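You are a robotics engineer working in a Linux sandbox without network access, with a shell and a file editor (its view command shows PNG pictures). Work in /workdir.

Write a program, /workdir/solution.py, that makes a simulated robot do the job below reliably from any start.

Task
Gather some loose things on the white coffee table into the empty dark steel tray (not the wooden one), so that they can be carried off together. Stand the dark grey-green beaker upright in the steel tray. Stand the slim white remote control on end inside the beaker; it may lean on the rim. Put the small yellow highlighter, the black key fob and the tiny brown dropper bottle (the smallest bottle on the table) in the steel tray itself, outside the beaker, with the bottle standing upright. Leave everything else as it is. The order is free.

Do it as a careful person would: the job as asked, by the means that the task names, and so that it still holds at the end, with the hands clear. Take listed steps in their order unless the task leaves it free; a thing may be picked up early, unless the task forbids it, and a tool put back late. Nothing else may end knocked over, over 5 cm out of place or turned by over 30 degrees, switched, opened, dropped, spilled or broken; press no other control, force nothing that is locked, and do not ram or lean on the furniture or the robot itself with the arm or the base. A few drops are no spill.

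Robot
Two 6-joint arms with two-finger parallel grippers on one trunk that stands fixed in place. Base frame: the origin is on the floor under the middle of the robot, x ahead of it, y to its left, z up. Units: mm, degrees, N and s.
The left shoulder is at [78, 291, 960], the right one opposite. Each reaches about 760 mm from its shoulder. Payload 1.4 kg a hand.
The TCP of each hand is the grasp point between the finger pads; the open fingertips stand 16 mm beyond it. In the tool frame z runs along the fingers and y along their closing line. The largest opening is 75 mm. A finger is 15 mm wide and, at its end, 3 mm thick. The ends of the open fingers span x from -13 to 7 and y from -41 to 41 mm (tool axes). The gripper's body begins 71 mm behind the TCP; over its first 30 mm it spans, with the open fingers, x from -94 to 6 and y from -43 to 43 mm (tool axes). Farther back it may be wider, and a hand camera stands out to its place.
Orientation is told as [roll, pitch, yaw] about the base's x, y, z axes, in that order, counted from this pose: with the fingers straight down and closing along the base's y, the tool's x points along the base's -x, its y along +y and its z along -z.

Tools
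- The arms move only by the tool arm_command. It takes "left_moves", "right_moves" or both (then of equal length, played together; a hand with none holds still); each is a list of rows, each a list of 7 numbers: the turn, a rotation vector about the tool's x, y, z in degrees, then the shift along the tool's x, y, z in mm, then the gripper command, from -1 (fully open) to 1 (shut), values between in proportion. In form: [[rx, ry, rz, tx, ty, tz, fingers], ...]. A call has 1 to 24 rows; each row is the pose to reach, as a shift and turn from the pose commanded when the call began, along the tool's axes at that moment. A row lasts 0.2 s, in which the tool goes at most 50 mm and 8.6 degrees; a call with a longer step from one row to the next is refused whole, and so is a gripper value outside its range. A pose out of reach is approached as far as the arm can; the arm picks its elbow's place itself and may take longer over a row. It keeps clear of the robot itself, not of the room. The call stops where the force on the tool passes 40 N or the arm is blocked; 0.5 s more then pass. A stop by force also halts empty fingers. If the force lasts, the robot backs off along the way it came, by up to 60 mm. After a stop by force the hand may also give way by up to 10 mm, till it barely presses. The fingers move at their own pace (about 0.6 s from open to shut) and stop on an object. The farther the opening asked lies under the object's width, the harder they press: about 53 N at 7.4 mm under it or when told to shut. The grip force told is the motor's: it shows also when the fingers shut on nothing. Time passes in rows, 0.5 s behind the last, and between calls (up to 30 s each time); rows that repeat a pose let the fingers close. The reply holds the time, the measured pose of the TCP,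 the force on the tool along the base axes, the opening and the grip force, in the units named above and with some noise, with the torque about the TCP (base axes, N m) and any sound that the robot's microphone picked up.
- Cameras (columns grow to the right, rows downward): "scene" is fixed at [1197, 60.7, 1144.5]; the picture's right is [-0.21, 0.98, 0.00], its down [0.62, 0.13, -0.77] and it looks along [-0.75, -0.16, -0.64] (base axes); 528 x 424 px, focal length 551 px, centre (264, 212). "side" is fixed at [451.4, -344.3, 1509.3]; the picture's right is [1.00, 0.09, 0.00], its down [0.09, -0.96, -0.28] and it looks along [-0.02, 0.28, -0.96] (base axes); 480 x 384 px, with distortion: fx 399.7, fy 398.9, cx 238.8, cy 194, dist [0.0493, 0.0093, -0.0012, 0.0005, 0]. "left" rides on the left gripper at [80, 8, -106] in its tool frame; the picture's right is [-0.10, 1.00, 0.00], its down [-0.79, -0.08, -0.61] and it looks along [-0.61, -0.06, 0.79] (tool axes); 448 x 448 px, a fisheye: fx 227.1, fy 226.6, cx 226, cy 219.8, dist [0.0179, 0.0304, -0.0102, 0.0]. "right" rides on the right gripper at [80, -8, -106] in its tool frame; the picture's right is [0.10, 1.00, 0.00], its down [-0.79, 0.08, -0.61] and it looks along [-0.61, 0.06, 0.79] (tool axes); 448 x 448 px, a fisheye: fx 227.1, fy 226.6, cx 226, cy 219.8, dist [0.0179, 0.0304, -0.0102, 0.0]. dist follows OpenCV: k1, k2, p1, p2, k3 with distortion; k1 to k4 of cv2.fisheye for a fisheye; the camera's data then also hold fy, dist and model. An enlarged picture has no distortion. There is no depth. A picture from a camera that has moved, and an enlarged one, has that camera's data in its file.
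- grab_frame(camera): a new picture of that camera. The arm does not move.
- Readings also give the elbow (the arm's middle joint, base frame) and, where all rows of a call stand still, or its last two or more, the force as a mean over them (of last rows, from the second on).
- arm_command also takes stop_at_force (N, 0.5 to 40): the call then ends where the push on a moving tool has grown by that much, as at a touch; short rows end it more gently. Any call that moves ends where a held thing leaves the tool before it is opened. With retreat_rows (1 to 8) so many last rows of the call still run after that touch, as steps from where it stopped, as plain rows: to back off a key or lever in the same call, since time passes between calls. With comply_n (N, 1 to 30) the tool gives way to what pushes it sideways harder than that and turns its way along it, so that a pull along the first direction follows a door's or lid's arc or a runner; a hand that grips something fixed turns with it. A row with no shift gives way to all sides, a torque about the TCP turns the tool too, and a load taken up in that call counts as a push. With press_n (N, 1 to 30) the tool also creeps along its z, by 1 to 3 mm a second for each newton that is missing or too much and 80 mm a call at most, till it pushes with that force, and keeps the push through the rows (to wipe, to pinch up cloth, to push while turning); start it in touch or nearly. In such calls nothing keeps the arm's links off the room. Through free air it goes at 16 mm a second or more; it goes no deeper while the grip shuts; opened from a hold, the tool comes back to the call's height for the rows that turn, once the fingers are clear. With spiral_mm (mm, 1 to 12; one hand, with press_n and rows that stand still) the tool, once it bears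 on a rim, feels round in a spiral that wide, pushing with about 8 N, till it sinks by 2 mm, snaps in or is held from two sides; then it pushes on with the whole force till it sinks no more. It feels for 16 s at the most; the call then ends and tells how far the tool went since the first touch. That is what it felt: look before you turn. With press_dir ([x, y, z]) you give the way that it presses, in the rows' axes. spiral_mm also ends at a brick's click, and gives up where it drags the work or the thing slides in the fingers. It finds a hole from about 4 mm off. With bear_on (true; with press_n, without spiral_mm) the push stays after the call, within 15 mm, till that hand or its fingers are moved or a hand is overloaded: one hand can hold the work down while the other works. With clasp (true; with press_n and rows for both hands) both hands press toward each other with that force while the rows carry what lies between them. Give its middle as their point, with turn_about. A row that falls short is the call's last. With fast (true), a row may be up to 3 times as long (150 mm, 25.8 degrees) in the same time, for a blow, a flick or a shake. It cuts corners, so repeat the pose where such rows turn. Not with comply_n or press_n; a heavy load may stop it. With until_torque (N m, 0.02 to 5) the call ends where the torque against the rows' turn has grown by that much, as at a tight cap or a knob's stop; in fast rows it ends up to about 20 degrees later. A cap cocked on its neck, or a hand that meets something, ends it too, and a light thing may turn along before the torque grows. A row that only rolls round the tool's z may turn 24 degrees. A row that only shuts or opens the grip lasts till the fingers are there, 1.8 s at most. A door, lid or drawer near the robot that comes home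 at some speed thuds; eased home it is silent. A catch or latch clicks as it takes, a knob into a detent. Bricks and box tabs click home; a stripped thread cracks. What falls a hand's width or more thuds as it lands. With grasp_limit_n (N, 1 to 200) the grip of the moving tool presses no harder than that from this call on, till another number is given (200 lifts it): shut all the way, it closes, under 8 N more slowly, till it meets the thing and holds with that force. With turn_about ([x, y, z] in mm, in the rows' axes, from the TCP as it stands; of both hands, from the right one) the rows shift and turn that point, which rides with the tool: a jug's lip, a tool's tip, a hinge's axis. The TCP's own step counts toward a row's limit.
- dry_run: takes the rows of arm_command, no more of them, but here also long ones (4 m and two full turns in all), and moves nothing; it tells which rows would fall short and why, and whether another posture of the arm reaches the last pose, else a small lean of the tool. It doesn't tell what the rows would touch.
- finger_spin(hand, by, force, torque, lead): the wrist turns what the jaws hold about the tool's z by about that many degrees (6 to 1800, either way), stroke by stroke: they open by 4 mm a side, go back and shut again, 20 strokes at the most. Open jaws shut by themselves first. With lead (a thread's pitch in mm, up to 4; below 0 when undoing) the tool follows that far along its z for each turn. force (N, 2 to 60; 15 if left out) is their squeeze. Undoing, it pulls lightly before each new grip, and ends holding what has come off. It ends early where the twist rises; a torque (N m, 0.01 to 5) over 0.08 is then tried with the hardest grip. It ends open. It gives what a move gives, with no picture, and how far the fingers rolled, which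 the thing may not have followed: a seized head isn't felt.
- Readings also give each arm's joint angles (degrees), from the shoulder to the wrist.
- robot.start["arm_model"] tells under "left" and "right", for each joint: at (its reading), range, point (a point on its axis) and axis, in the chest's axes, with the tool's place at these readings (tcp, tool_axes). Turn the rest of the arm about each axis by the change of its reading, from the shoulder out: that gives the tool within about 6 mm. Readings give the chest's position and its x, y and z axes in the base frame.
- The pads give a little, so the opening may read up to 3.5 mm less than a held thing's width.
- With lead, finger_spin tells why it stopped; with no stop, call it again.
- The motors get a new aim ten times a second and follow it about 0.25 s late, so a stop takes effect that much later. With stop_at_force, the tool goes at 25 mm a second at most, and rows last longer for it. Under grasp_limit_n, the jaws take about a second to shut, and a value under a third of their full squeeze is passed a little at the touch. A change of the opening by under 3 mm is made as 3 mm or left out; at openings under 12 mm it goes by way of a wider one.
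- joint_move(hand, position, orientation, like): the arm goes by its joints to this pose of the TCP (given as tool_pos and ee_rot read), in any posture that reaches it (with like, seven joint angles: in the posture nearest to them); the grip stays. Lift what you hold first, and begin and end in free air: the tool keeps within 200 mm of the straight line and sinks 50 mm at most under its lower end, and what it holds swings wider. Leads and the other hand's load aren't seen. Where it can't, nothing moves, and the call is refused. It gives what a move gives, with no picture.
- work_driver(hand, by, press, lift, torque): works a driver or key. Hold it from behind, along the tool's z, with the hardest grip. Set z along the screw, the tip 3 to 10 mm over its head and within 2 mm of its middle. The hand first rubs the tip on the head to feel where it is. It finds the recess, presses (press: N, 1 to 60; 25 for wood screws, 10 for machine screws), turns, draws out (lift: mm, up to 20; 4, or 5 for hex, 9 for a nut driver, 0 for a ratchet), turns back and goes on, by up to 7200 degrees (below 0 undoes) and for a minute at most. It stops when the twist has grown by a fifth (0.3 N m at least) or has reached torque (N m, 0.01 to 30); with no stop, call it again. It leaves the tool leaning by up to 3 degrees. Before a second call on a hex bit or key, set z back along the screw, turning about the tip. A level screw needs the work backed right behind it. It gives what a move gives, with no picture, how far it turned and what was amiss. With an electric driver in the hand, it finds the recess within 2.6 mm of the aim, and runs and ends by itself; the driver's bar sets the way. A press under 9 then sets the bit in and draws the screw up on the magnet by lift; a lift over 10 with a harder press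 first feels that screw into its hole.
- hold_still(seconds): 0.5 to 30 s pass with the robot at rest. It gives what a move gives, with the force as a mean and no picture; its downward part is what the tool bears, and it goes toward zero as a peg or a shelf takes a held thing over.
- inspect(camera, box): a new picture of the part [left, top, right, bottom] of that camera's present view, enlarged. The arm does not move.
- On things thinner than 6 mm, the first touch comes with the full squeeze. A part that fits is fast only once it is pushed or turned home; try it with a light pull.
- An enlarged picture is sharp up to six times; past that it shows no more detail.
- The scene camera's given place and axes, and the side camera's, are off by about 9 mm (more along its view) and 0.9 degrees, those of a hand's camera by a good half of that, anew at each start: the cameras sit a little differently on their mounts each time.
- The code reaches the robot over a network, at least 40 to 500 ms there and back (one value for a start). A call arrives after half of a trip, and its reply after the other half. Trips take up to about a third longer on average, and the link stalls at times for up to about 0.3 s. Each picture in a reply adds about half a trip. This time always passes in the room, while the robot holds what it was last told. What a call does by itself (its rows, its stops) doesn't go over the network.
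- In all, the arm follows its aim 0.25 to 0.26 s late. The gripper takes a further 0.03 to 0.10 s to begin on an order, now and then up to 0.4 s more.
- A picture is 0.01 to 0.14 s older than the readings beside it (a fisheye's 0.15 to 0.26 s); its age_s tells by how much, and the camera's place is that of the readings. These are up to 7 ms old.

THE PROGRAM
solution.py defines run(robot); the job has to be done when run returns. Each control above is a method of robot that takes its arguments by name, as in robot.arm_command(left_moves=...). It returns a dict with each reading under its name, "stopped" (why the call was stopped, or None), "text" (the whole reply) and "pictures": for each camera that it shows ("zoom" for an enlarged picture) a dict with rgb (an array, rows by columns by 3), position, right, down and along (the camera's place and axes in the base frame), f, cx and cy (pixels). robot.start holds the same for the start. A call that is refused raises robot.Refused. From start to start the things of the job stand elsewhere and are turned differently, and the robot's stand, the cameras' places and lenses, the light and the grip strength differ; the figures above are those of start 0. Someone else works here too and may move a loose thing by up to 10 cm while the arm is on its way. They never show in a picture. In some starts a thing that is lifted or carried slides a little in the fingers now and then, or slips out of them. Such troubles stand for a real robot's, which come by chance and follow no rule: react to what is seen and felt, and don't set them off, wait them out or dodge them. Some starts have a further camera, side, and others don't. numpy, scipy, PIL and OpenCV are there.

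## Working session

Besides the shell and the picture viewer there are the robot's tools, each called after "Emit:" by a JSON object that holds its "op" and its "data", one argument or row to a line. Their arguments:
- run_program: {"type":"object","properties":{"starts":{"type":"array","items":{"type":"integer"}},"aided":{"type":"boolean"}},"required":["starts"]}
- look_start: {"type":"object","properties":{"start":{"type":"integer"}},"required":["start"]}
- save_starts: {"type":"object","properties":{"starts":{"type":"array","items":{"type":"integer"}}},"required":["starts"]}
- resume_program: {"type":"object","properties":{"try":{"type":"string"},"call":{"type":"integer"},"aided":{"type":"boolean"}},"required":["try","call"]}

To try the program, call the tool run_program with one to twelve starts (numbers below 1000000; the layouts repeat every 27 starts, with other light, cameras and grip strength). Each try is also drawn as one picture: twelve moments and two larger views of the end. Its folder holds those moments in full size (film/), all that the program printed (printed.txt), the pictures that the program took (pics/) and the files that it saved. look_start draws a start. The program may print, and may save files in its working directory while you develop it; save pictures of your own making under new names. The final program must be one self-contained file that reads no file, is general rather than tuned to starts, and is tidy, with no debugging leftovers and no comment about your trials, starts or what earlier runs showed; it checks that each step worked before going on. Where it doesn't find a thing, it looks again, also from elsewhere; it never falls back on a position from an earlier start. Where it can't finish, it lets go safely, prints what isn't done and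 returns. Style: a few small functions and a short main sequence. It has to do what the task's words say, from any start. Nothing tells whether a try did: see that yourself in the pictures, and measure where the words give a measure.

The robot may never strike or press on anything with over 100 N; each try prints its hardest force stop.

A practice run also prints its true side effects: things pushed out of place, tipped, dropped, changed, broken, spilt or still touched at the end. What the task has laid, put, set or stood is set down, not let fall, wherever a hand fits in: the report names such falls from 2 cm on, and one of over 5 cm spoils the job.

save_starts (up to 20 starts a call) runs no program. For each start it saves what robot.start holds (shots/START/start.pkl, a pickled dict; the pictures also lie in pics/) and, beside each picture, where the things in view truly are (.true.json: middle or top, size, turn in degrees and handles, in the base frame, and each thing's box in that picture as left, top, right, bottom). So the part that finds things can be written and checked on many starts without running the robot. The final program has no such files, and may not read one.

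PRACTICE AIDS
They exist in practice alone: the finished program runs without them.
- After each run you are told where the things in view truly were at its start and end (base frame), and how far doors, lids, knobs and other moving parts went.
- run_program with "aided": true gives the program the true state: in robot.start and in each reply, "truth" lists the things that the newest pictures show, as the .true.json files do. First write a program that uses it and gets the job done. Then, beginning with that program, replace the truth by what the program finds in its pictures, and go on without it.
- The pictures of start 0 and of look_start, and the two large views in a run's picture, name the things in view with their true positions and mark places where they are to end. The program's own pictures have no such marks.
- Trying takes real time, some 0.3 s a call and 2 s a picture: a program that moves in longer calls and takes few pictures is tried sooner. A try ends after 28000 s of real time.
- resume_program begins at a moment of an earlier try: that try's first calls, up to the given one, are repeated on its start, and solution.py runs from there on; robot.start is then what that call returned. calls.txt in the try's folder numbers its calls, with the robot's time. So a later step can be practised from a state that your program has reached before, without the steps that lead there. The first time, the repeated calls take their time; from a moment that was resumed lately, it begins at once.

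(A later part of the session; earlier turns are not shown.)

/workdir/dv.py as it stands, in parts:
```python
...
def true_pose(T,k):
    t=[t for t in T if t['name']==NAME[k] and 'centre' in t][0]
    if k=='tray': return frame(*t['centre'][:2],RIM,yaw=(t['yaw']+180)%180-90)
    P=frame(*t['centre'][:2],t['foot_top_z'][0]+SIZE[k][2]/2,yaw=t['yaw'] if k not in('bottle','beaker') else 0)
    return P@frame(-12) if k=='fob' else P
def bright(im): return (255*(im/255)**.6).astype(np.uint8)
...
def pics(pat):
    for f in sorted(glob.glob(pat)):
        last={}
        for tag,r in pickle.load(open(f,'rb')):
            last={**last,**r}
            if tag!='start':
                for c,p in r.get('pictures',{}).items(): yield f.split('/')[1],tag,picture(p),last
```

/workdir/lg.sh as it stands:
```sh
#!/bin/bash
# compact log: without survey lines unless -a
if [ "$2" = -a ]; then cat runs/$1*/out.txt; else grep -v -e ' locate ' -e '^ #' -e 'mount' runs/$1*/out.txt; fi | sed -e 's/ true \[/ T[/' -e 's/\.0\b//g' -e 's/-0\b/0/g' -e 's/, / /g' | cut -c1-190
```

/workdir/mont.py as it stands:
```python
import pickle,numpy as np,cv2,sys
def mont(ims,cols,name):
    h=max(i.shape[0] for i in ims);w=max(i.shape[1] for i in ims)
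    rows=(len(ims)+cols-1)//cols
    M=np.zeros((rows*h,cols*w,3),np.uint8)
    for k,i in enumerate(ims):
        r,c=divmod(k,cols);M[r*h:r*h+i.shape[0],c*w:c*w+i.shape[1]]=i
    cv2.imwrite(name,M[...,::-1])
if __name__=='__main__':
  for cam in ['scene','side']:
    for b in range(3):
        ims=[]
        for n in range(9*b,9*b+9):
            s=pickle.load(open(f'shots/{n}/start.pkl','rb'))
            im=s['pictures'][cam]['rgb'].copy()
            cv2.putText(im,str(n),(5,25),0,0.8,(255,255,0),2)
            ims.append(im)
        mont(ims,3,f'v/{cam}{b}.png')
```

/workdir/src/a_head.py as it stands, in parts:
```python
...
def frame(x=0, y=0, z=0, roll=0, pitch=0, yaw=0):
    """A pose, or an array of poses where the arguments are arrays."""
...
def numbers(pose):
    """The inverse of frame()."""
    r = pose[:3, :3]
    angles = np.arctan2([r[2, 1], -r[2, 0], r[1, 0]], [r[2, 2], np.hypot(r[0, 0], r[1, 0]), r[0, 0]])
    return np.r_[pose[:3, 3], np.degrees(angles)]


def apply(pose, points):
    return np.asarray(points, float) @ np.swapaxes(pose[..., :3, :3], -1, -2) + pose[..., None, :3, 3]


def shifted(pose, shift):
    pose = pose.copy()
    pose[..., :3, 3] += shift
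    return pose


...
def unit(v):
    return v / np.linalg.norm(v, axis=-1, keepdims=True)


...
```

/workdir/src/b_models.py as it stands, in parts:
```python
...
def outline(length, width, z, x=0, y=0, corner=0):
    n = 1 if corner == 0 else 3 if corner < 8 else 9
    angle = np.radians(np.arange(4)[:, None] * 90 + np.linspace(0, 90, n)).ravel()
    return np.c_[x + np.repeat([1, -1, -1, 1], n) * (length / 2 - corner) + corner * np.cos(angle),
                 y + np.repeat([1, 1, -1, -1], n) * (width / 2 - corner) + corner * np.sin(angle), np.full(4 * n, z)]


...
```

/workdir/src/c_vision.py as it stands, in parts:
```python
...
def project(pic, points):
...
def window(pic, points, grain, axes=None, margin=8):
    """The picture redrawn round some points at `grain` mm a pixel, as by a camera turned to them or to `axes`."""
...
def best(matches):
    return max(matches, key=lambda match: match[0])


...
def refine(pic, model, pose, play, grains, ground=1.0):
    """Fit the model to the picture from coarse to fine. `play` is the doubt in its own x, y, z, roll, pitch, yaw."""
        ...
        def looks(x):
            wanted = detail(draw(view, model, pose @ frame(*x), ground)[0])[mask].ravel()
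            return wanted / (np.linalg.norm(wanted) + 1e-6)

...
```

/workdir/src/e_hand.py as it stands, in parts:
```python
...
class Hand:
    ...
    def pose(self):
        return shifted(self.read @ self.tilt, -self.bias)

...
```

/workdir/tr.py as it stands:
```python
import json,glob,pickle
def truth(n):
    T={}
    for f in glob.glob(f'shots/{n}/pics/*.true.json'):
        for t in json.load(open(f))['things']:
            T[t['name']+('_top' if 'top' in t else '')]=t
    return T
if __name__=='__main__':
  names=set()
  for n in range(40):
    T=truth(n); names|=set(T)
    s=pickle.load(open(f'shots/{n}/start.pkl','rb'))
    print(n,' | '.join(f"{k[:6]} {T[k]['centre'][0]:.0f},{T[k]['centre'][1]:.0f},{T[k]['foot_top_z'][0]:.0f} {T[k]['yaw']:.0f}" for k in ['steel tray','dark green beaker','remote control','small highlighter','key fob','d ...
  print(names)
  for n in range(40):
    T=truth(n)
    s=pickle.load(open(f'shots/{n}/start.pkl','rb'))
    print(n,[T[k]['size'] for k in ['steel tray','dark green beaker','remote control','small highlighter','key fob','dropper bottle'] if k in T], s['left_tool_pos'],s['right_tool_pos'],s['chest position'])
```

View /workdir/runs/015_start2/sheet0.jpg

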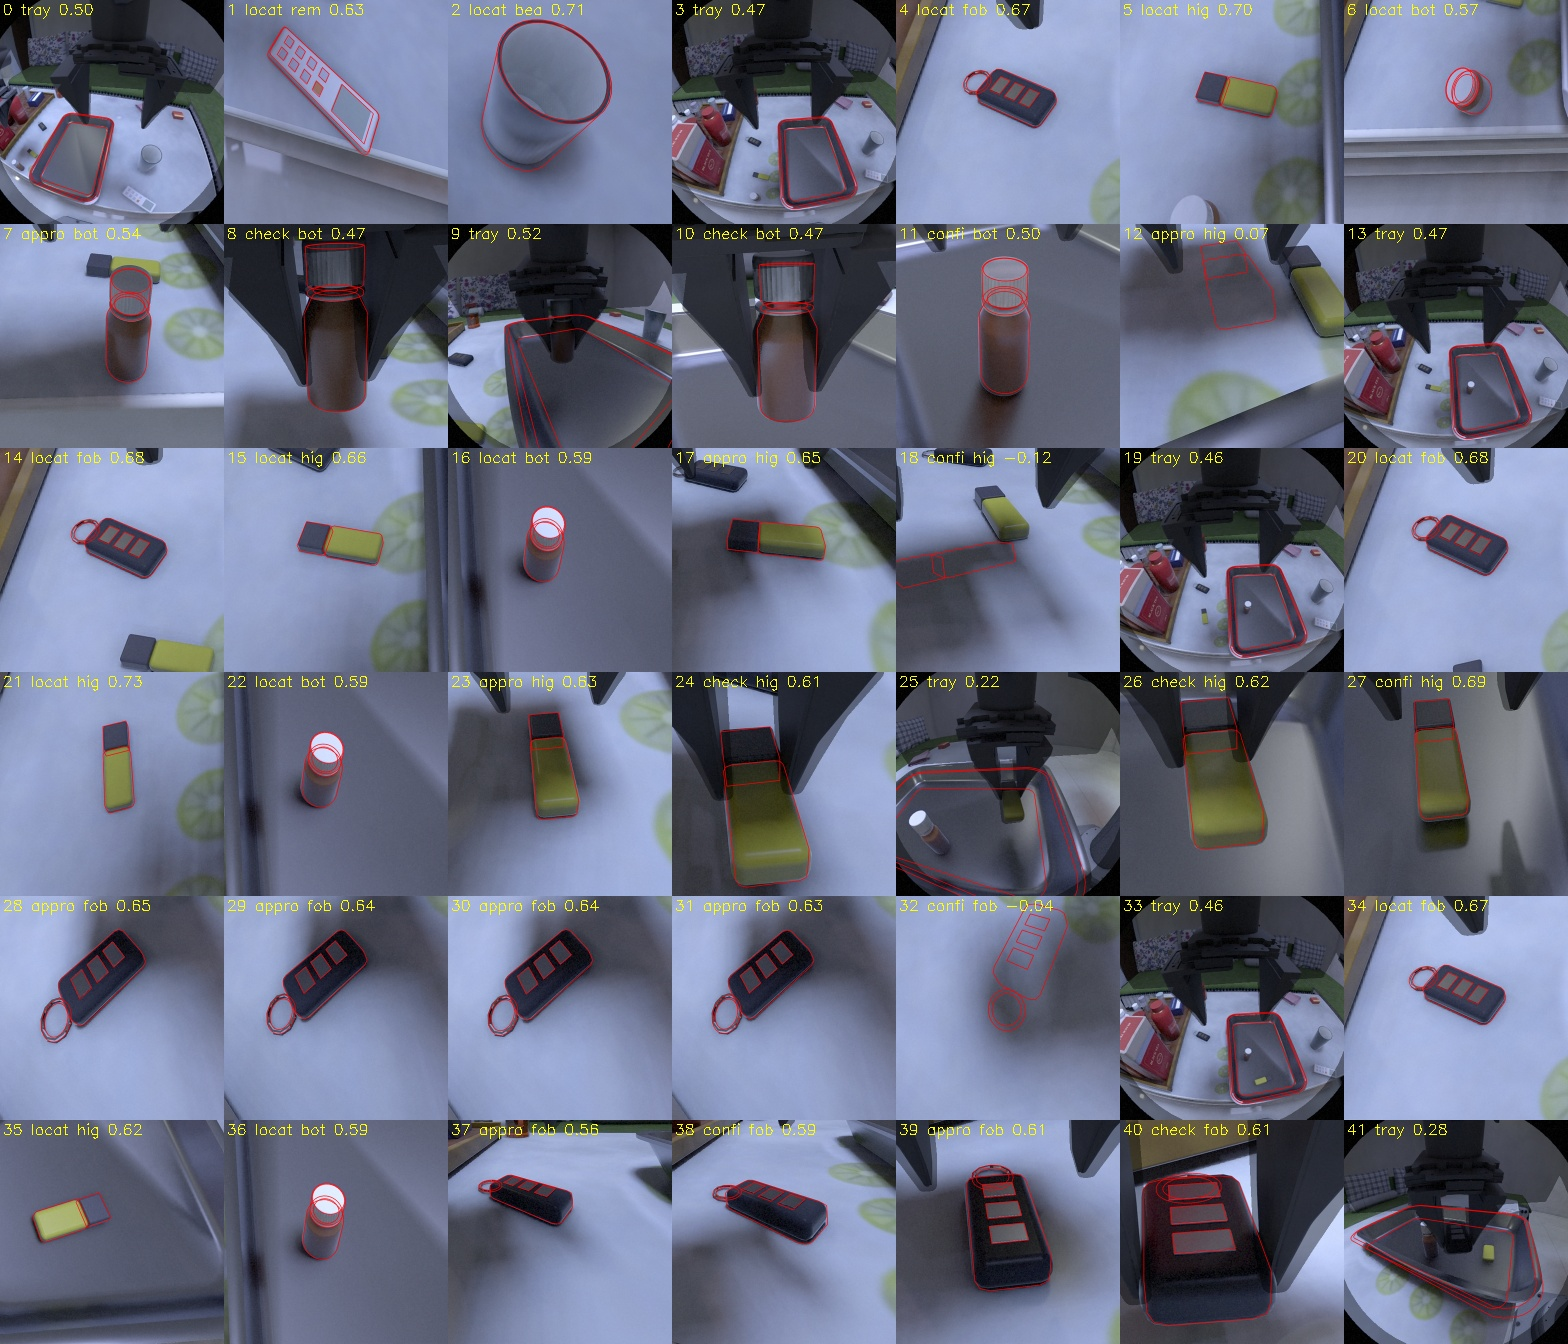

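View /workdir/runs/015_start2/sheet1.jpg

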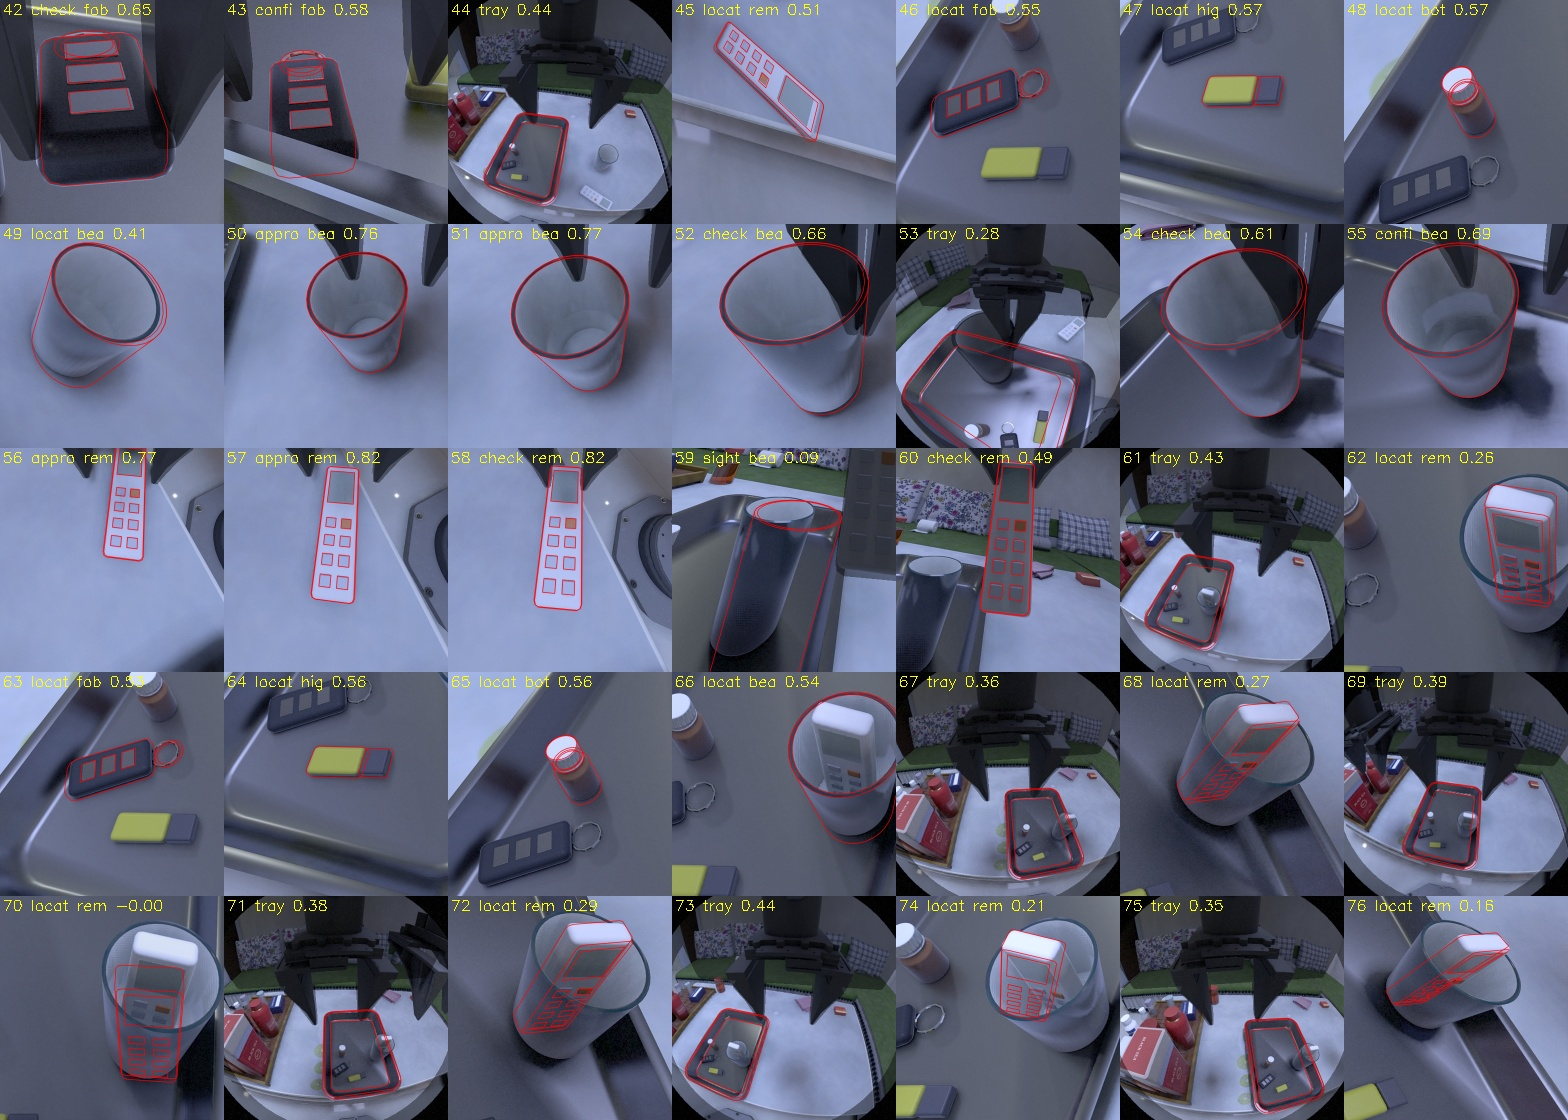

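```bash
cd /workdir && ./lg.sh 015_start6 | grep -v -e 'check_load' -e 'tray \[' | cut -c1-150
```

```text
c128 t299 PLAN left bottle tray_places cost 5 from [304 337 466 0 -5 0] to [429 129 466 0 -5 -38]
  #44 c132 approach bottle 0.39 [323 334 447 -3 8 0] d[14.4 -3.6 -15 -3.2 8.1 0] op 56.1 T[330 340 459] yaw -90 z [425 493]
  c140 lower [304 337 466 0 -5 0] off [0.2 0.1 1 0 0.1 0.1] calls 7 slack 24.4 F [0.4 0.2 1.5]
  #46 c150 tray 0.49 bias [14.4 -3.6 -18.8] -> [45.9 -8.3 0.6] [-7.7 0.3 2.7]
  c165 lower [366 93 482 -1 -16 26] off [0.4 0.5 -15 0.1 0.1 0.3] calls 11 slack 17.5 F [-3.3 2.8 3.6]
  #48 c169 confirm bottle 0.00 [421 119 475 -1 -3 5] d[18.3 -16.7 12 -1.3 -3 0] op 55.8 T[421 90 463] yaw -72 z [429 497]
>> the bottle did not come to rest as it should
c184 t438 PLAN left highlighter tray_places cost 4 from [456 267 441 0 0 -17] to [298 52 443 0 0 -58]
  #53 c189 approach highlighter 0.60 [493 280 405 1 -1 -16] d[35.5 13.5 -26 0.6 0.7 0.5] op 45.9 T[492 282 431] yaw -13 z [425 437]
  #54 c192 approach highlighter 0.64 [480 267 434 -1 0 -16] d[5.3 0.1 2.4 -1.4 0 0.2] op 45.9 T[492 282 431] yaw -13 z [425 437]
  c199 lower [471 268 442 0 -15 -16] off [1.7 0.2 20 0.9 1.7 0] calls 6 slack 14 F [0.3 0.2 9.2]
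  #56 c207 tray 0.28 bias [23.3 13.6 -22.8] -> [47.5 12.3 -1.8] [-4.2 0.8 2.3]
  c224 lower [295 35 461 -1 -16 62] off [0 0.8 -9.5 0.6 0.2 0] calls 13 slack 15.2 F [1.6 -2.2 0.4]
  #58 c228 confirm highlighter 0.66 [296 42 418 1 -5 67] d[-3.7 0.8 -15.3 0.9 -5 5] op 46.2 T[336 39 435] yaw 68 z [429 441]
c228 t535 PLAN left fob nearer_places cost 7 from [589 277 475 -34 -33 60] to [459 247 475 -34 -33 60]
  #59 c234 approach fob 0.67 [592 316 421 -1 1 -2] d[2.9 18.8 -9.8 -1.2 0.9 3.3] op 74.9 T[642 325 432] yaw -2 z [425 440]
  c243 lower [590 278 475 -34 -33 64] off [-9.7 0.1 -1 0.4 0.4 0.1] calls 7 slack 2.6 F [-1.3 0.1 0]
  #60 c247 confirm fob 0.64 [451 271 432 -1 1 -1] d[-8.1 3.1 1.3 -1.1 1.3 1.2] op 74.9 T[508 302 432] yaw -1 z [425 440]
c247 t587 PLAN left fob tray_places cost 6 from [446 271 442 0 -15 -1] to [312 121 446 0 -15 2]
  #61 c252 approach fob 0.64 [446 269 433 -2 3 -2] d[-4.9 -1.8 2.4 -1.7 3.4 -1.5] op 58.1 T[508 302 432] yaw -1 z [425 440]
  c261 lower [446 271 442 0 -15 -2] off [0.6 0.3 8.2 0.1 0.5 0.1] calls 7 slack 13.2 F [2.1 0.4 0.9]
  #63 c269 tray 0.36 bias [45.6 28.5 -9.2] -> [49 23.4 -11.7] [1.7 -5 1.3]
  c282 lower [294 121 457 1 -15 2] off [0.9 0.3 3 0.3 0.7 0.1] calls 10 slack 24 F [0.5 0 3.2]
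  #65 c286 confirm fob 0.65 [300 123 441 4 -1 1] d[-6.4 1.8 6.2 4.5 0.7 0.8] op 58.4 T[358 141 436] yaw 2 z [429 444]
c322 t757 PLAN right beaker tray_places cost 5 from [599 -207 526 6 -25 -3] to [499 20 528 6 -25 -17]
  #79 c327 approach beaker 0.71 [619 -189 468 0 -1 0] d[14.4 -20.8 -11.3 0.4 -1.4 0] op 39.9 T[616 -190 479] yaw 162 z [425 533]
  #80 c334 approach beaker 0.71 [604 -173 480 0 -1 0] d[0.9 -1.5 0.9 0.2 -1.3 0] op 39.9 T[616 -190 479] yaw 162 z [425 533]
  c348 lower [600 -210 526 6 -30 -3] off [0 0.3 -1 0.1 0 0] calls 10 slack 11.1 F [-8.6 0.7 6.8]
  #82 c358 tray 0.53 bias [13.5 -19.5 0.2] -> [33.2 -13.1 0.9] [-2.8 0.4 0.5]
  c374 lower [496 6 527 4 -29 7] off [3.3 2.3 3.7 0.3 0.5 0.1] calls 9 slack 10.2 F [2 0.9 -1.1]
  #84 c378 confirm beaker 0.62 [497 46 484 -1 -2 13] d[1.8 2 2.8 -1.5 -2.1 0] op 39.9 T[526 29 483] yaw 174 z [429 537]
c378 t885 PLAN right remote in_beaker cost 5 from [368 -281 442 0 10 -62] to [490 44 549 0 -80 20]
  #85 c384 approach remote 0.05 [338 -237 444 1 -8 -65] d[-6.4 0.8 9.6 0.6 -8.2 -3.1] op 65.7 T[340 -255 433] yaw -64 z [425 442]
>> the remote is not where it was
c400 t936 PLAN right remote in_beaker cost 5 from [353 -276 442 0 15 -60] to [493 45 550 0 -75 0]
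  #92 c405 approach remote 0.78 [334 -249 416 2 4 -63] d[6.3 -17 -17.8 1.8 3.7 -2.5] op 65.7 T[340 -255 433] yaw -64 z [425 442]
  c416 lower [351 -277 442 0 15 -63] off [0.7 0.2 4.9 0.3 0.6 0] calls 9 slack 18.1 F [2.8 -2.4 -1.1]
>> there is no place for the remote as it is held
c437 t1007 PLAN right remote in_beaker cost 5 from [343 -273 442 0 10 -64] to [495 45 549 0 -80 10]
  #100 c442 approach remote 0.77 [324 -249 415 4 3 -66] d[2.8 -20.6 -18.7 4 2.8 -1.9] op 66 T[329 -254 433] yaw -68 z [425 442]
  #101 c445 approach remote 0.80 [320 -233 435 4 3 -66] d[-1.8 -1.9 0.8 3.5 2.6 0.1] op 66 T[329 -254 433] yaw -68 z [425 442]
  c453 lower [342 -277 442 0 15 -66] off [0.8 0.2 4.7 0.3 0.4 0.1] calls 7 slack 18.6 F [1.5 0.4 1.8]
  #103 c461 sight_beaker beaker 0.51 [505 66 483 2 2 13] d[3 20.4 1 1.7 2.2 0] op 42.2 T[526 29 483] yaw 174 z [429 537]
  #105 c467 sight_beaker beaker 0.47 [507 39 483 0 2 13] d[4.9 -7 1.3 0.3 2 0] op 42.2 T[526 29 483] yaw 174 z [429 537]
  #107 c473 sight_beaker beaker 0.48 [500 48 482 0 2 13] d[-2.1 1.7 0.4 0.3 2.1 0] op 42.2 T[526 29 483] yaw 174 z [429 537]
  c485 lower [490 42 548 8 -77 8] off [1.6 1.5 9.1 1.5 0.9 -1.6] calls 7 slack 8.7 F [3.3 3.4 -6.9]
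>> Everything is in the tray.
end c516 t1211 cpu149 {'hold_still': 320 'inspect': 70 'arm_command': 655 'grab_frame': 21}
```

```bash
cd /workdir && ./lg.sh 015_start6 -a | head -56 | cut -c1-120 | grep -v -e 'locate remote' -e 'locate high' | head -40; ./lg.sh 015_start6 | grep 'tray \[' | tail -7
```

```text
right mount [5.7 -3.1 -8.5]
left mount [1.8 -5.2 1.3]
 #0 c8 tray 0.47 [470 69 483 4 0 8] T[471 73 449] yaw 94 z [425 473]
    right tray [476 47 473 0 0 7] bias [0 0 -4.4] [-4 0.8 0]
 #2 c14 tray 0.52 [442 83 462 3 -2 3] T[471 73 449] yaw 94 z [425 473]
    left tray [429 64 473 0 0 2] bias [0 0 -5.4] [-3.4 2.1 0]
  #3 c16 locate fob 0.40 [594 302 433 0 0 -5] d[1.4 0.3 0.3 0 0 0.1] op 74.9 T[642 325 432] yaw -2 z [425 440]
  #5 c20 locate bottle 0.45 [314 340 460 0 0 0] d[0.5 0.6 0.1 0 0 0] op 74.9 T[330 340 459] yaw -90 z [425 493]
 #6 c26 tray 0.40 [476 71 483 -3 -2 5] T[471 73 449] yaw 94 z [425 473]
    right tray [466 87 473 0 0 6] bias [0 0 5.5] [-1.1 1.1 0.1]
  #7 c28 locate beaker 0.56 [614 -167 479 0 0 0] d[0.2 0 0.2 0 0 0] op 74.9 T[616 -190 479] yaw 162 z [425 533]
 #8 c35 tray 0.55 [422 64 476 1 -1 3] T[471 73 449] yaw 94 z [425 473]
    left tray [418 60 473 0 0 2] bias [0 0 0] [-4.2 2.7 0.2]
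  #9 c37 locate fob 0.33 [585 296 432 0 0 -4] d[1.6 -1.5 0.6 0 0 0.4] op 74.9 T[642 325 432] yaw -2 z [425 440]
  #10 c39 locate fob 0.34 [584 297 433 0 0 175] d[1.9 0.2 0 0 0 0.4] op 74.9 T[642 325 432] yaw -2 z [425 440]
  #11 c41 locate fob 0.26 [616 129 434 0 0 -89] d[2 -3.4 1.8 0 0 -1.5] op 74.9 T[642 325 432] yaw -2 z [425 440]
  #12 c43 locate fob 0.22 [617 91 436 0 0 -89] d[0.6 -8.7 3.9 0 0 -1.3] op 74.9 T[642 325 432] yaw -2 z [425 440]
  #14 c47 locate bottle 0.43 [308 334 461 0 0 0] d[5.9 0.6 0.1 0 0 0] op 74.9 T[330 340 459] yaw -90 z [425 493]
 #15 c51 tray 0.50 [454 79 467 -2 -4 5] T[471 73 449] yaw 94 z [425 473]
    right tray [428 85 473 0 0 5] bias [0 0 1.5] [0 5.7 0.1]
 #16 c55 tray 0.55 [416 59 473 0 0 2] T[471 73 449] yaw 94 z [425 473]
    left tray [414 57 473 0 0 2] bias [0 0 1.1] [-4.5 2.9 0.2]
  #17 c57 locate fob 0.31 [582 292 432 0 0 -5] d[1.5 -1.9 0.7 0 0 0.1] op 74.9 T[642 325 432] yaw -2 z [425 440]
  #18 c59 locate fob 0.32 [581 292 433 0 0 176] d[1.6 0.1 0 0 0 0.8] op 74.9 T[642 325 432] yaw -2 z [425 440]
  #19 c61 locate fob 0.25 [612 126 434 0 0 -89] d[1.9 -3.1 1.7 0 0 -1.2] op 74.9 T[642 325 432] yaw -2 z [425 440]
  #20 c63 locate fob 0.21 [615 99 432 0 0 -89] d[2.4 7.3 0.6 0 0 -1.1] op 74.9 T[642 325 432] yaw -2 z [425 440]
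  #22 c67 locate bottle 0.42 [306 332 461 0 0 0] d[1 0.2 0.2 0 0 0] op 74.9 T[330 340 459] yaw -90 z [425 493]
 #23 c71 tray 0.52 [425 83 478 -1 0 5] T[471 73 449] yaw 94 z [425 473]
    right tray [425 89 473 0 0 6] bias [0 0 9] [1.1 5.4 0]
 #24 c76 tray 0.56 [410 58 477 2 -1 3] T[471 73 449] yaw 94 z [425 473]
    left tray [405 49 473 0 0 2] bias [0 0 10.2] [-6.3 3.6 0.3]
  #25 c78 locate fob 0.25 [572 282 432 0 0 -2] d[2.4 -5 0.7 0 0 3] op 74.9 T[642 325 432] yaw -2 z [425 440]
  #26 c80 locate fob 0.30 [603 117 434 0 0 -87] d[1.6 -3.9 1.7 0 0 0.2] op 74.9 T[642 325 432] yaw -2 z [425 440]
  #27 c82 locate fob 0.30 [603 76 438 0 0 -87] d[0.4 -13.2 5.3 0 0 0.5] op 74.9 T[642 325 432] yaw -2 z [425 440]
  #28 c84 locate fob 0.19 [605 23 438 0 0 -90] d[-1.1 -10.1 5.6 0 0 -2.7] op 74.9 T[642 325 432] yaw -2 z [425 440]
  #30 c88 locate bottle 0.39 [304 322 460 0 0 0] d[8.2 -1.3 0.6 0 0 0] op 74.9 T[330 340 459] yaw -90 z [425 493]
 #31 c92 tray 0.53 [426 89 472 0 0 6] T[471 73 449] yaw 94 z [425 473]
    right tray [427 89 473 0 0 6] bias [0 0 7.8] [1 5.3 0.1]
 #32 c99 tray 0.55 [405 47 471 -1 0 2] T[471 73 449] yaw 94 z [425 473]
    left tray [403 51 473 0 0 2] bias [0 0 6.6] [-5.6 3.8 0.4]
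    left tray [421 54 473 0 0 3] bias [0 0 15] [-4.8 2.5 0.1]
    right tray [456 86 473 0 0 6] bias [0 0 10.6] [0.5 1.8 0]
    right tray [430 92 473 0 0 6] bias [0 0 14.4] [1.6 5.4 0.2]
    right tray [433 93 473 0 0 6] bias [0 0 14.8] [1.7 4.2 0.1]
    right tray [437 94 473 0 0 6] bias [0 0 14] [1.8 3.9 0.1]
    left tray [417 55 473 0 0 2] bias [0 0 4.7] [-4.7 2.2 0.2]
    right tray [429 85 473 0 0 6] bias [0 0 -3.3] [0.8 5.6 0.1]
```

View /workdir/runs/015_start6/sheet0.jpg

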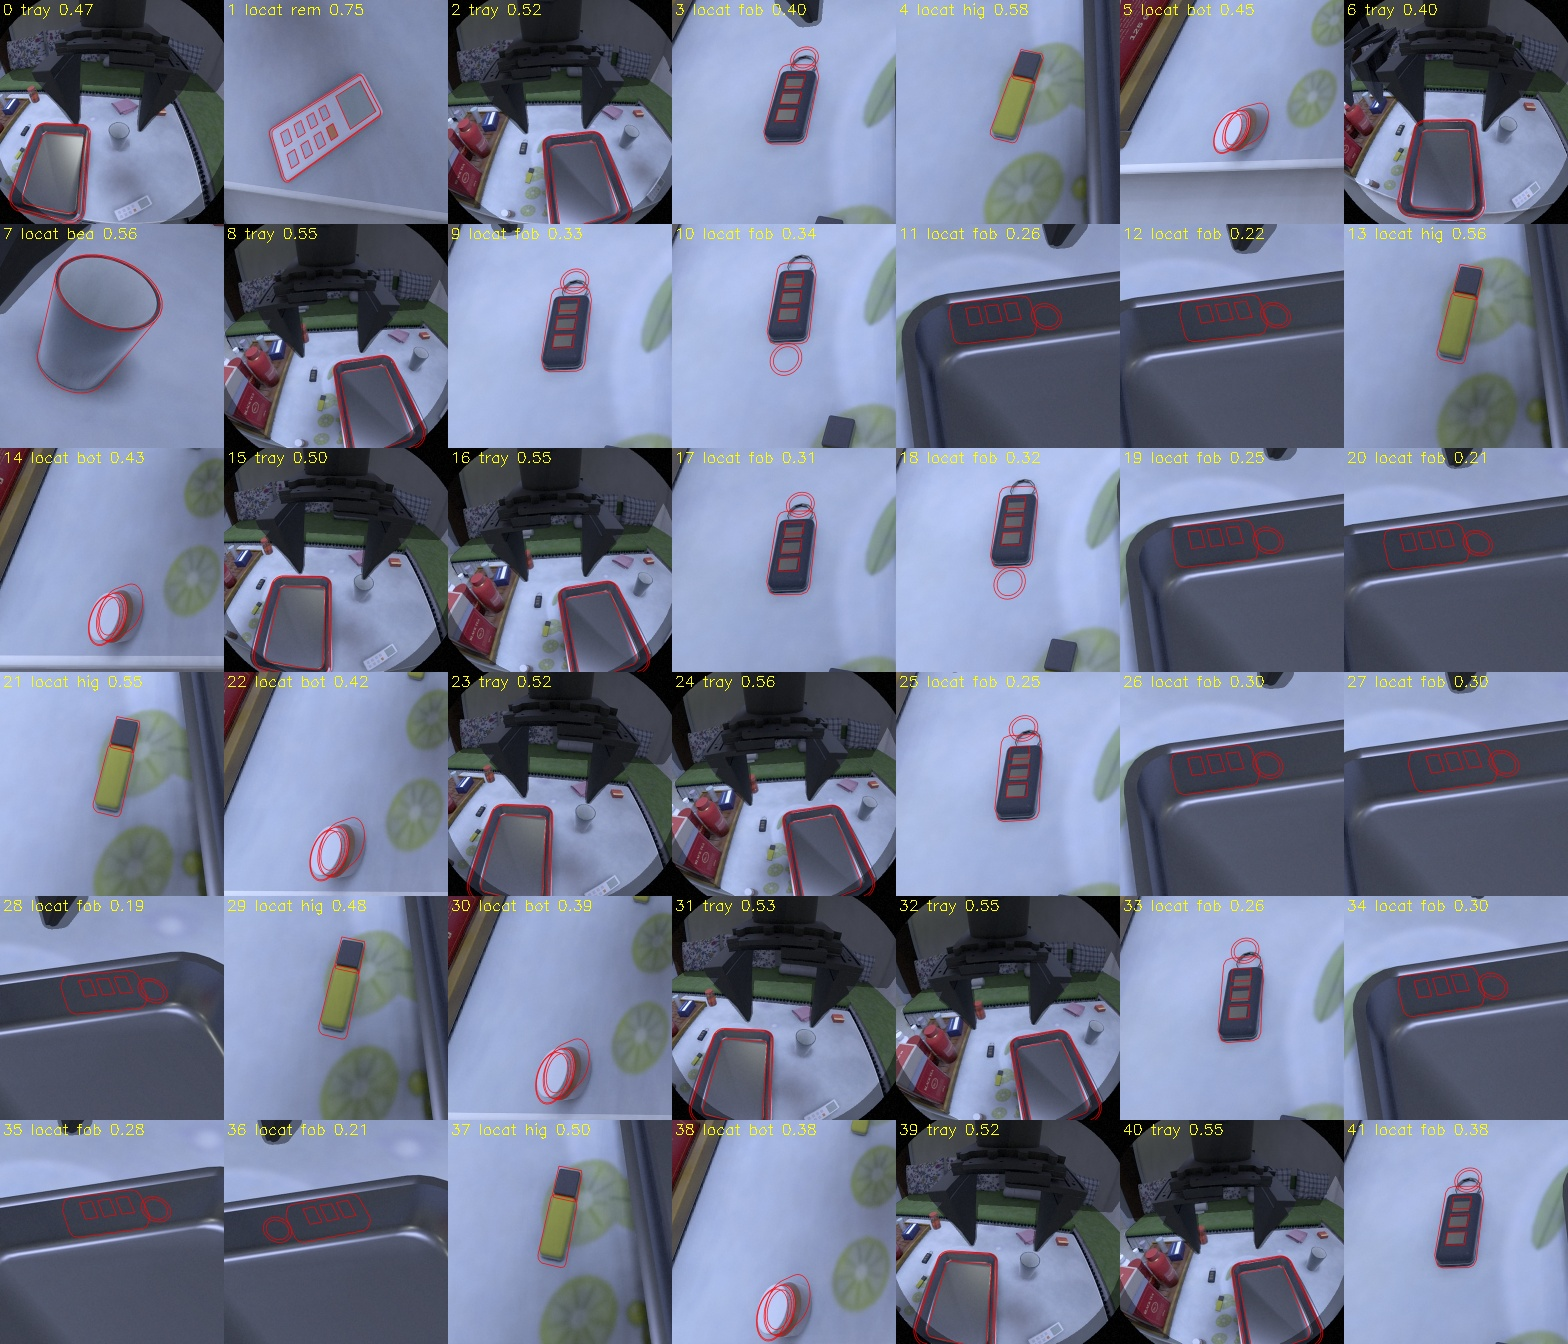

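```bash
cd /workdir && cat > t9.py <<'E'
# ground-truth camera poses for logged lookouts, from zoom fits with free depth -> v/looks.pkl
from dv import *
from scipy.optimize import least_squares
out=[]
for f in sys.argv[1:]:
    L=pickle.load(open(f+'/log.pkl','rb'))
    for i,e in enumerate(L):
        if e['kind']!='tray' or i>70: continue
        A=[];B=[];K=[]; pic=Picture(*e['pic'])
        for z in L[i+1:]:
            if z['kind']!='locate': break
            if z['score']<.3 or abs(z['fit'][2,2])<.9: continue
            zp=Picture(*z['pic']); al=unit(z['fit'][:3,3]-zp.pose[:3,3])
            s,p=best(refine(zp,MODEL[z['name']],shifted(z['fit'],d*al),[30,30,30,2,2,5],(1,.6),z['shade']) for d in(-20,0,20,45))
            try: t=true_pose(z['truth'],z['name'])
            except Exception: continue
            if s<.45 or z['name'] in K: continue
            A.append((inv(z['hand'])@p)[:3,3]); B.append(t[:3,3]+[0,0,-2*(t[2,3]-SIZE[z['name']][2]/2>428)*0]); K.append(z['name'])
        if len(A)<3: continue
        A=np.array(A);B=np.array(B)
        def res(x):
            H=frame(*x); d=apply(H,A)-B; al=unit(B-H[:3,3]); a=(d*al).sum(1)
            return np.r_[(d-al*a[:,None]).ravel(),a/4,(x[:2]-e['hand'][:2,3])/20]
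        r=least_squares(res,numbers(e['hand'])); H=frame(*r.x)
        tt=[true_pose(z['truth'],'tray') for z in L[:i+1] if any(t['name']=='steel tray' and 'centre' in t for t in z['truth'])][-1]
        est=tt@inv(e['fit'])@e['hand']
        print(f[5:],i,''.join(k[:2] for k in K),'hand',r.x,'depth res',r.fun[3*len(A):4*len(A)]*4,'lat',round(abs(r.fun[:3*len(A)]).max(),1),'est-true',numbers(est)-r.x,flush=True)
        out.append((f[5:]+f'#{i}',tuple(pic._replace(pose=H@inv(e['hand'])@pic.pose)),H,tt))
pickle.dump(out,open('v/looks_'+sys.argv[1][5:]+'.pkl','wb'))
E
export OMP_NUM_THREADS=1 OPENBLAS_NUM_THREADS=1; time (python t9.py runs/015_start2 runs/014_start18 > v/a.txt 2>&1 & python t9.py runs/015_start6 > v/b.txt 2>&1; wait); cat v/a.txt v/b.txt
```

```text
015_start2 3 fohibo hand [439.4 129.6 803.6   0.3  -8.8   2.8] depth res [-7.5  3.8 -0.3] lat 0.9 est-true [-8.8 -6.7 -1.   1.4 -1.1 -0.7]
015_start2 13 fohibo hand [446.7 145.7 794.7  -2.5 -10.6   1.6] depth res [-15.9   7.2  -0.7] lat 1.7 est-true [ -6.7 -15.3  -7.4   2.5  -1.1   0.2]
015_start2 19 fohibo hand [446.7 138.8 798.2  -0.6  -7.4   2.5] depth res [-15.9  14.6  -2.1] lat 2.9 est-true [-14.6  -3.1  -9.8   0.6  -2.7  -0. ]
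015_start2 33 fohibo hand [464.7 146.4 808.7  -0.6  -4.1   0.6] depth res [-15.4   9.3  -6.9] lat 1.7 est-true [-41.   -6.7 -18.6   0.3  -6.4   1.4]
015_start2 44 refohibobe hand [ 450.5 -127.8  802.5    0.1   -5.8    3.7] depth res [  3.5 -16.   28.7   2.   -0.2] lat 5.4 est-true [-30.2   0.7 -21.8   0.3  -5.5  -0.2]
015_start2 61 fohibobe hand [ 464.6 -116.9  807.4   -8.5   -1.7    3. ] depth res [-19.3  22.6  -8.1 -12.8] lat 3.9 est-true [-34.6 -30.6 -43.3   5.7  -7.7   1.5]
014_start18 4 fohibo hand [447.5 135.6 810.5  -1.  -12.3   1.9] depth res [-5.9  3.2 -1. ] lat 0.6 est-true [-29.   -4.7 -17.9   0.7  -4.5   0.1]
014_start18 15 rebobe hand [ 440.7 -101.   799.5    1.    -7.4   -0.6] depth res [-0.1 -4.2 -1.7] lat 0.6 est-true [-16.9  -9.1 -18.8   1.4  -3.2   0.7]
014_start18 24 rebobe hand [ 433.9 -101.7  808.6   -1.2   -7.6   -0.6] depth res [ 1.7 -1.5 -0. ] lat 0.7 est-true [ -5.9  -3.7 -13.    0.6  -1.3   0.6]
014_start18 28 fohibo hand [447.  160.7 776.3   0.6  -6.8   1.4] depth res [-0.2  5.8  0.8] lat 0.7 est-true [-20.4   1.5  -9.9  -0.5  -3.    0.6]
014_start18 33 rebobe hand [ 434.5 -104.5  801.9   -0.8   -8.7   -0.6] depth res [ 2.7 -3.8 -1. ] lat 1.0 est-true [ -6.5  -8.1 -14.9   1.4  -1.7   0.5]
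014_start18 37 fohibo hand [442.7 165.  777.4   0.9  -7.5   1.4] depth res [-2.1  5.7  1.6] lat 0.9 est-true [-17.1   2.4  -9.   -0.9  -2.7   0.8]
014_start18 42 rebobe hand [ 437.1 -100.   803.8   -2.1   -8.6   -0.8] depth res [ 0.3 -4.7 -1.9] lat 0.6 est-true [ -9.2 -10.6 -15.5   1.7  -1.9   0.7]
014_start18 46 fohibo hand [443.9 169.1 778.4  -0.   -7.5   1.5] depth res [-2.2  6.9  2.4] lat 1.1 est-true [-12.3  -3.9  -7.1   0.3  -2.    0.6]
014_start18 51 rebobe hand [433.  -99.7 804.8  -1.5  -8.6  -0.5] depth res [-0.3 -3.8  1.4] lat 1.1 est-true [ -3.7  -5.6 -11.1   0.9  -1.    0.7]
014_start18 55 fohibo hand [448.1 161.2 776.5  -0.5  -7.5   1.8] depth res [-2.1  4.4  1. ] lat 0.7 est-true [-20.    2.3 -11.2  -0.9  -3.    0.7]
014_start18 60 rebobe hand [ 437.2 -103.3  802.5   -0.7   -8.7   -0.6] depth res [ 0.2 -3.  -1.7] lat 0.3 est-true [ -9.9 -10.5 -16.6   1.7  -2.    0.4]
014_start18 64 fohibo hand [445.1 169.6 773.7   2.   -7.1   1.7] depth res [-3.3  4.5  1.9] lat 0.7 est-true [-16.    7.3  -7.8  -1.6  -2.4   0.6]
014_start18 69 rebobe hand [ 434.9 -105.4  806.8   -1.8   -8.    -0.9] depth res [ 1.1 -3.4  0.4] lat 1.0 est-true [ -5.4  -6.3 -13.2   1.   -1.4   0.6]
015_start6 2 fohibo hand [424.  189.3 809.5  -4.4 -12.8   3. ] depth res [-11.5  14.4   4. ] lat 2.5 est-true [ 43.3  -3.1 -13.7   1.    4.9  -1.3]
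015_start6 8 fohibo hand [415.  238.5 799.   -2.  -16.5   3.2] depth res [ 3.6 15.8  4. ] lat 2.7 est-true [ 64.2  -7.1 -15.    1.5   7.2  -1.8]
015_start6 16 fohibo hand [416.1 237.2 806.9  -1.6 -17.1   3.4] depth res [ 2.1 17.3  4.3] lat 2.9 est-true [ 65.7  -4.4 -18.3   1.2   7.1  -1.8]
015_start6 40 fohibo hand [424.8 228.2 818.8   0.3 -17.1   4.1] depth res [ 5.7 10.4  4.4] lat 2.3 est-true [ 51.   -3.3 -17.    1.1   5.4  -1.9]
015_start6 49 fohibo hand [464.4 173.4 797.    7.1 -14.8  -0.5] depth res [9.4 9.4 2.2] lat 1.3 est-true [56.8 23.  -6.1 -3.8  7.4 -0.5]
015_start6 66 refohibobe hand [437.  -81.9 796.4  -0.5 -12.2  -2.5] depth res [ 1.   6.5 12.5 -5.2  7.2] lat 1.5 est-true [ 11.5  -2.  -14.4   0.9   0.1   0.3]
real	2m4.164s
user	2m45.944s
sys	0m1.623s
```

```bash
cd /workdir && cat > t10.py <<'E'
from dv import *
L=sum([pickle.load(open(f,'rb')) for f in glob.glob('v/looks_*.pkl')],[]); ims=[]
for tag,p,H,tt in L:
    if tag not in sys.argv[1:]: continue
    pic=Picture(*p)
    v=window(pic,apply(tt,outline(460,340,0)),.7,tt@LOOK_DOWN); im=bright(v.rgb)
    for o in (outline(414,283,-2,corner=50),outline(396,266,-1,corner=42),outline(350,226,-46,corner=22)):
        for p in project(v,apply(tt,np.concatenate([np.linspace(a,b,1+int(np.linalg.norm(a-b)/25),endpoint=False) for a,b in zip(o,np.roll(o,-1,0))]))): cv2.circle(im,tuple(p.round().astype(int)),1,(255,0,0),-1)
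    cv2.putText(im,tag,(5,20),0,.6,(255,255,0)); ims.append(im)
mont(ims,2,'v/a.png')
E
python t10.py '014_start18#24' '014_start18#46' '015_start2#3' '015_start6#66'; python -c "
from tr import *
T=truth(18); print(T['steel tray'],T['steel tray_top'])"
```

```text
{'name': 'steel tray', 'centre': [547.0, 28.0, 449.0], 'size': [270.0, 400.0, 48.0], 'yaw': 85.0, 'tilt': 0, 'foot_top_z': [425.0, 473.0], 'box': [46, 38, 251, 243]} {'name': 'steel tray', 'top': [547.0, 28.0, 427.0], 'size': [200.0, 320.0], 'yaw': 85.0}
```

View /workdir/v/a.png

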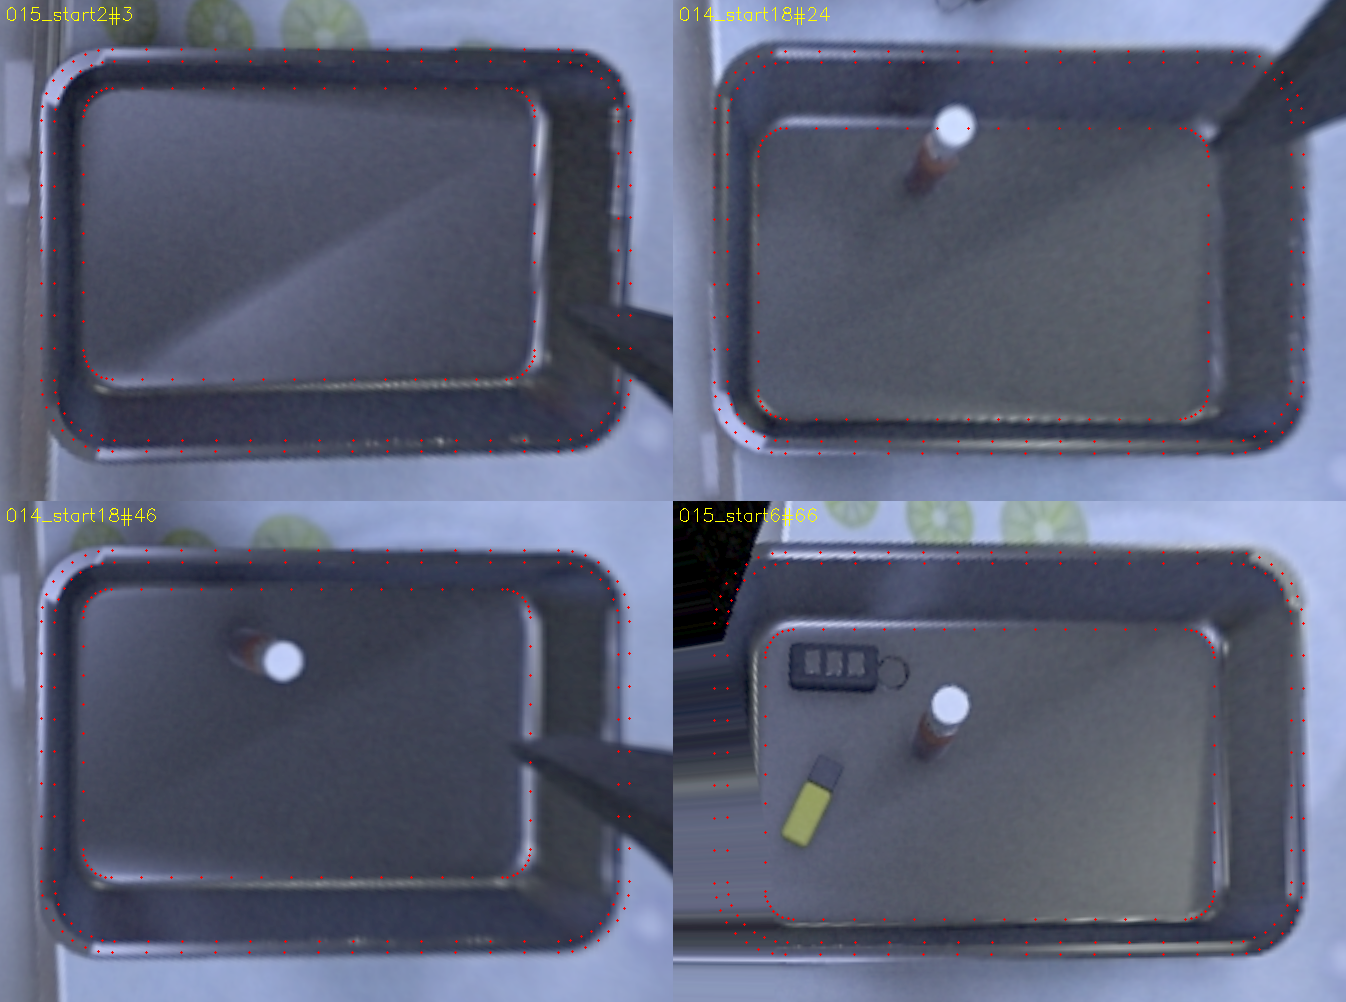

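```bash
cd /workdir && cat > t11.py <<'E'
from dv import *
from tr import truth
from scipy.ndimage import map_coordinates
import json
acc=[];res=[]
for n in range(40):
    st=pickle.load(open(f'shots/{n}/start.pkl','rb'))
    if 'side' not in st['pictures']: continue
    raw=st['pictures']['side']; tt=true_pose(list(truth(n).values()),'tray'); R=np.c_[raw['right'],raw['down'],raw['along']]
    K=np.array([[raw['f'],0,raw['cx']-.5],[0,raw.get('fy',raw['f']),raw['cy']-.5],[0,0,1]]); g=np.dstack(np.meshgrid(np.arange(-260,261.),np.arange(-200,201.)))
    def rect(T):
        P=apply(T,np.c_[g.reshape(-1,2),np.full(g.size//2,-1.)]); q=(P-raw['position'])@R
        uv=cv2.projectPoints(q,np.zeros(3),np.zeros(3),K,np.array(raw.get('dist',[0]*5),float))[0].reshape(*g.shape).astype(np.float32)
        return cv2.remap(raw['rgb'],uv,None,cv2.INTER_CUBIC).mean(2)
    def edge(prof,c):   # outermost dark->bright step
        d=np.gradient(cv2.GaussianBlur(prof[None],(0,0),1.5)[0]); i=c-35+d[c-35:c+35].argmax(); return i+.5*(d[i-1]-d[i+1])/(d[i-1]-2*d[i]+d[i+1])
    im=rect(tt); e=[edge(np.median(im[140:260],0),467)-260,edge(np.median(im[140:260,::-1],0),467)-260,edge(np.median(im[:,160:360],1),342)-200,edge(np.median(im[::-1,160:360],1),342)-200]
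    res.append((e[0]+e[1],e[2]+e[3])); im=rect(tt@frame((e[0]-e[1])/2,(e[2]-e[3])/2)); acc.append(im/np.percentile(im,80))
res=np.array(res); print(len(res),np.median(res,0),np.percentile(res,[20,80],0))
im=(np.median(acc,0)*220).clip(0,255).astype(np.uint8); im=np.dstack([cv2.resize(im,None,fx=2,fy=2,interpolation=cv2.INTER_CUBIC)]*3)
for p in outline(416,286,0,corner=50)[:,:2]: cv2.circle(im,tuple((2*(p+[260,200])+.5).round().astype(int)),1,(0,0,255),-1)
cv2.imwrite('v/a.png',im)
E
python t11.py
```

```text
40 [407.1 277.4] [[403.5 274.5]
 [416.6 292.9]]
```

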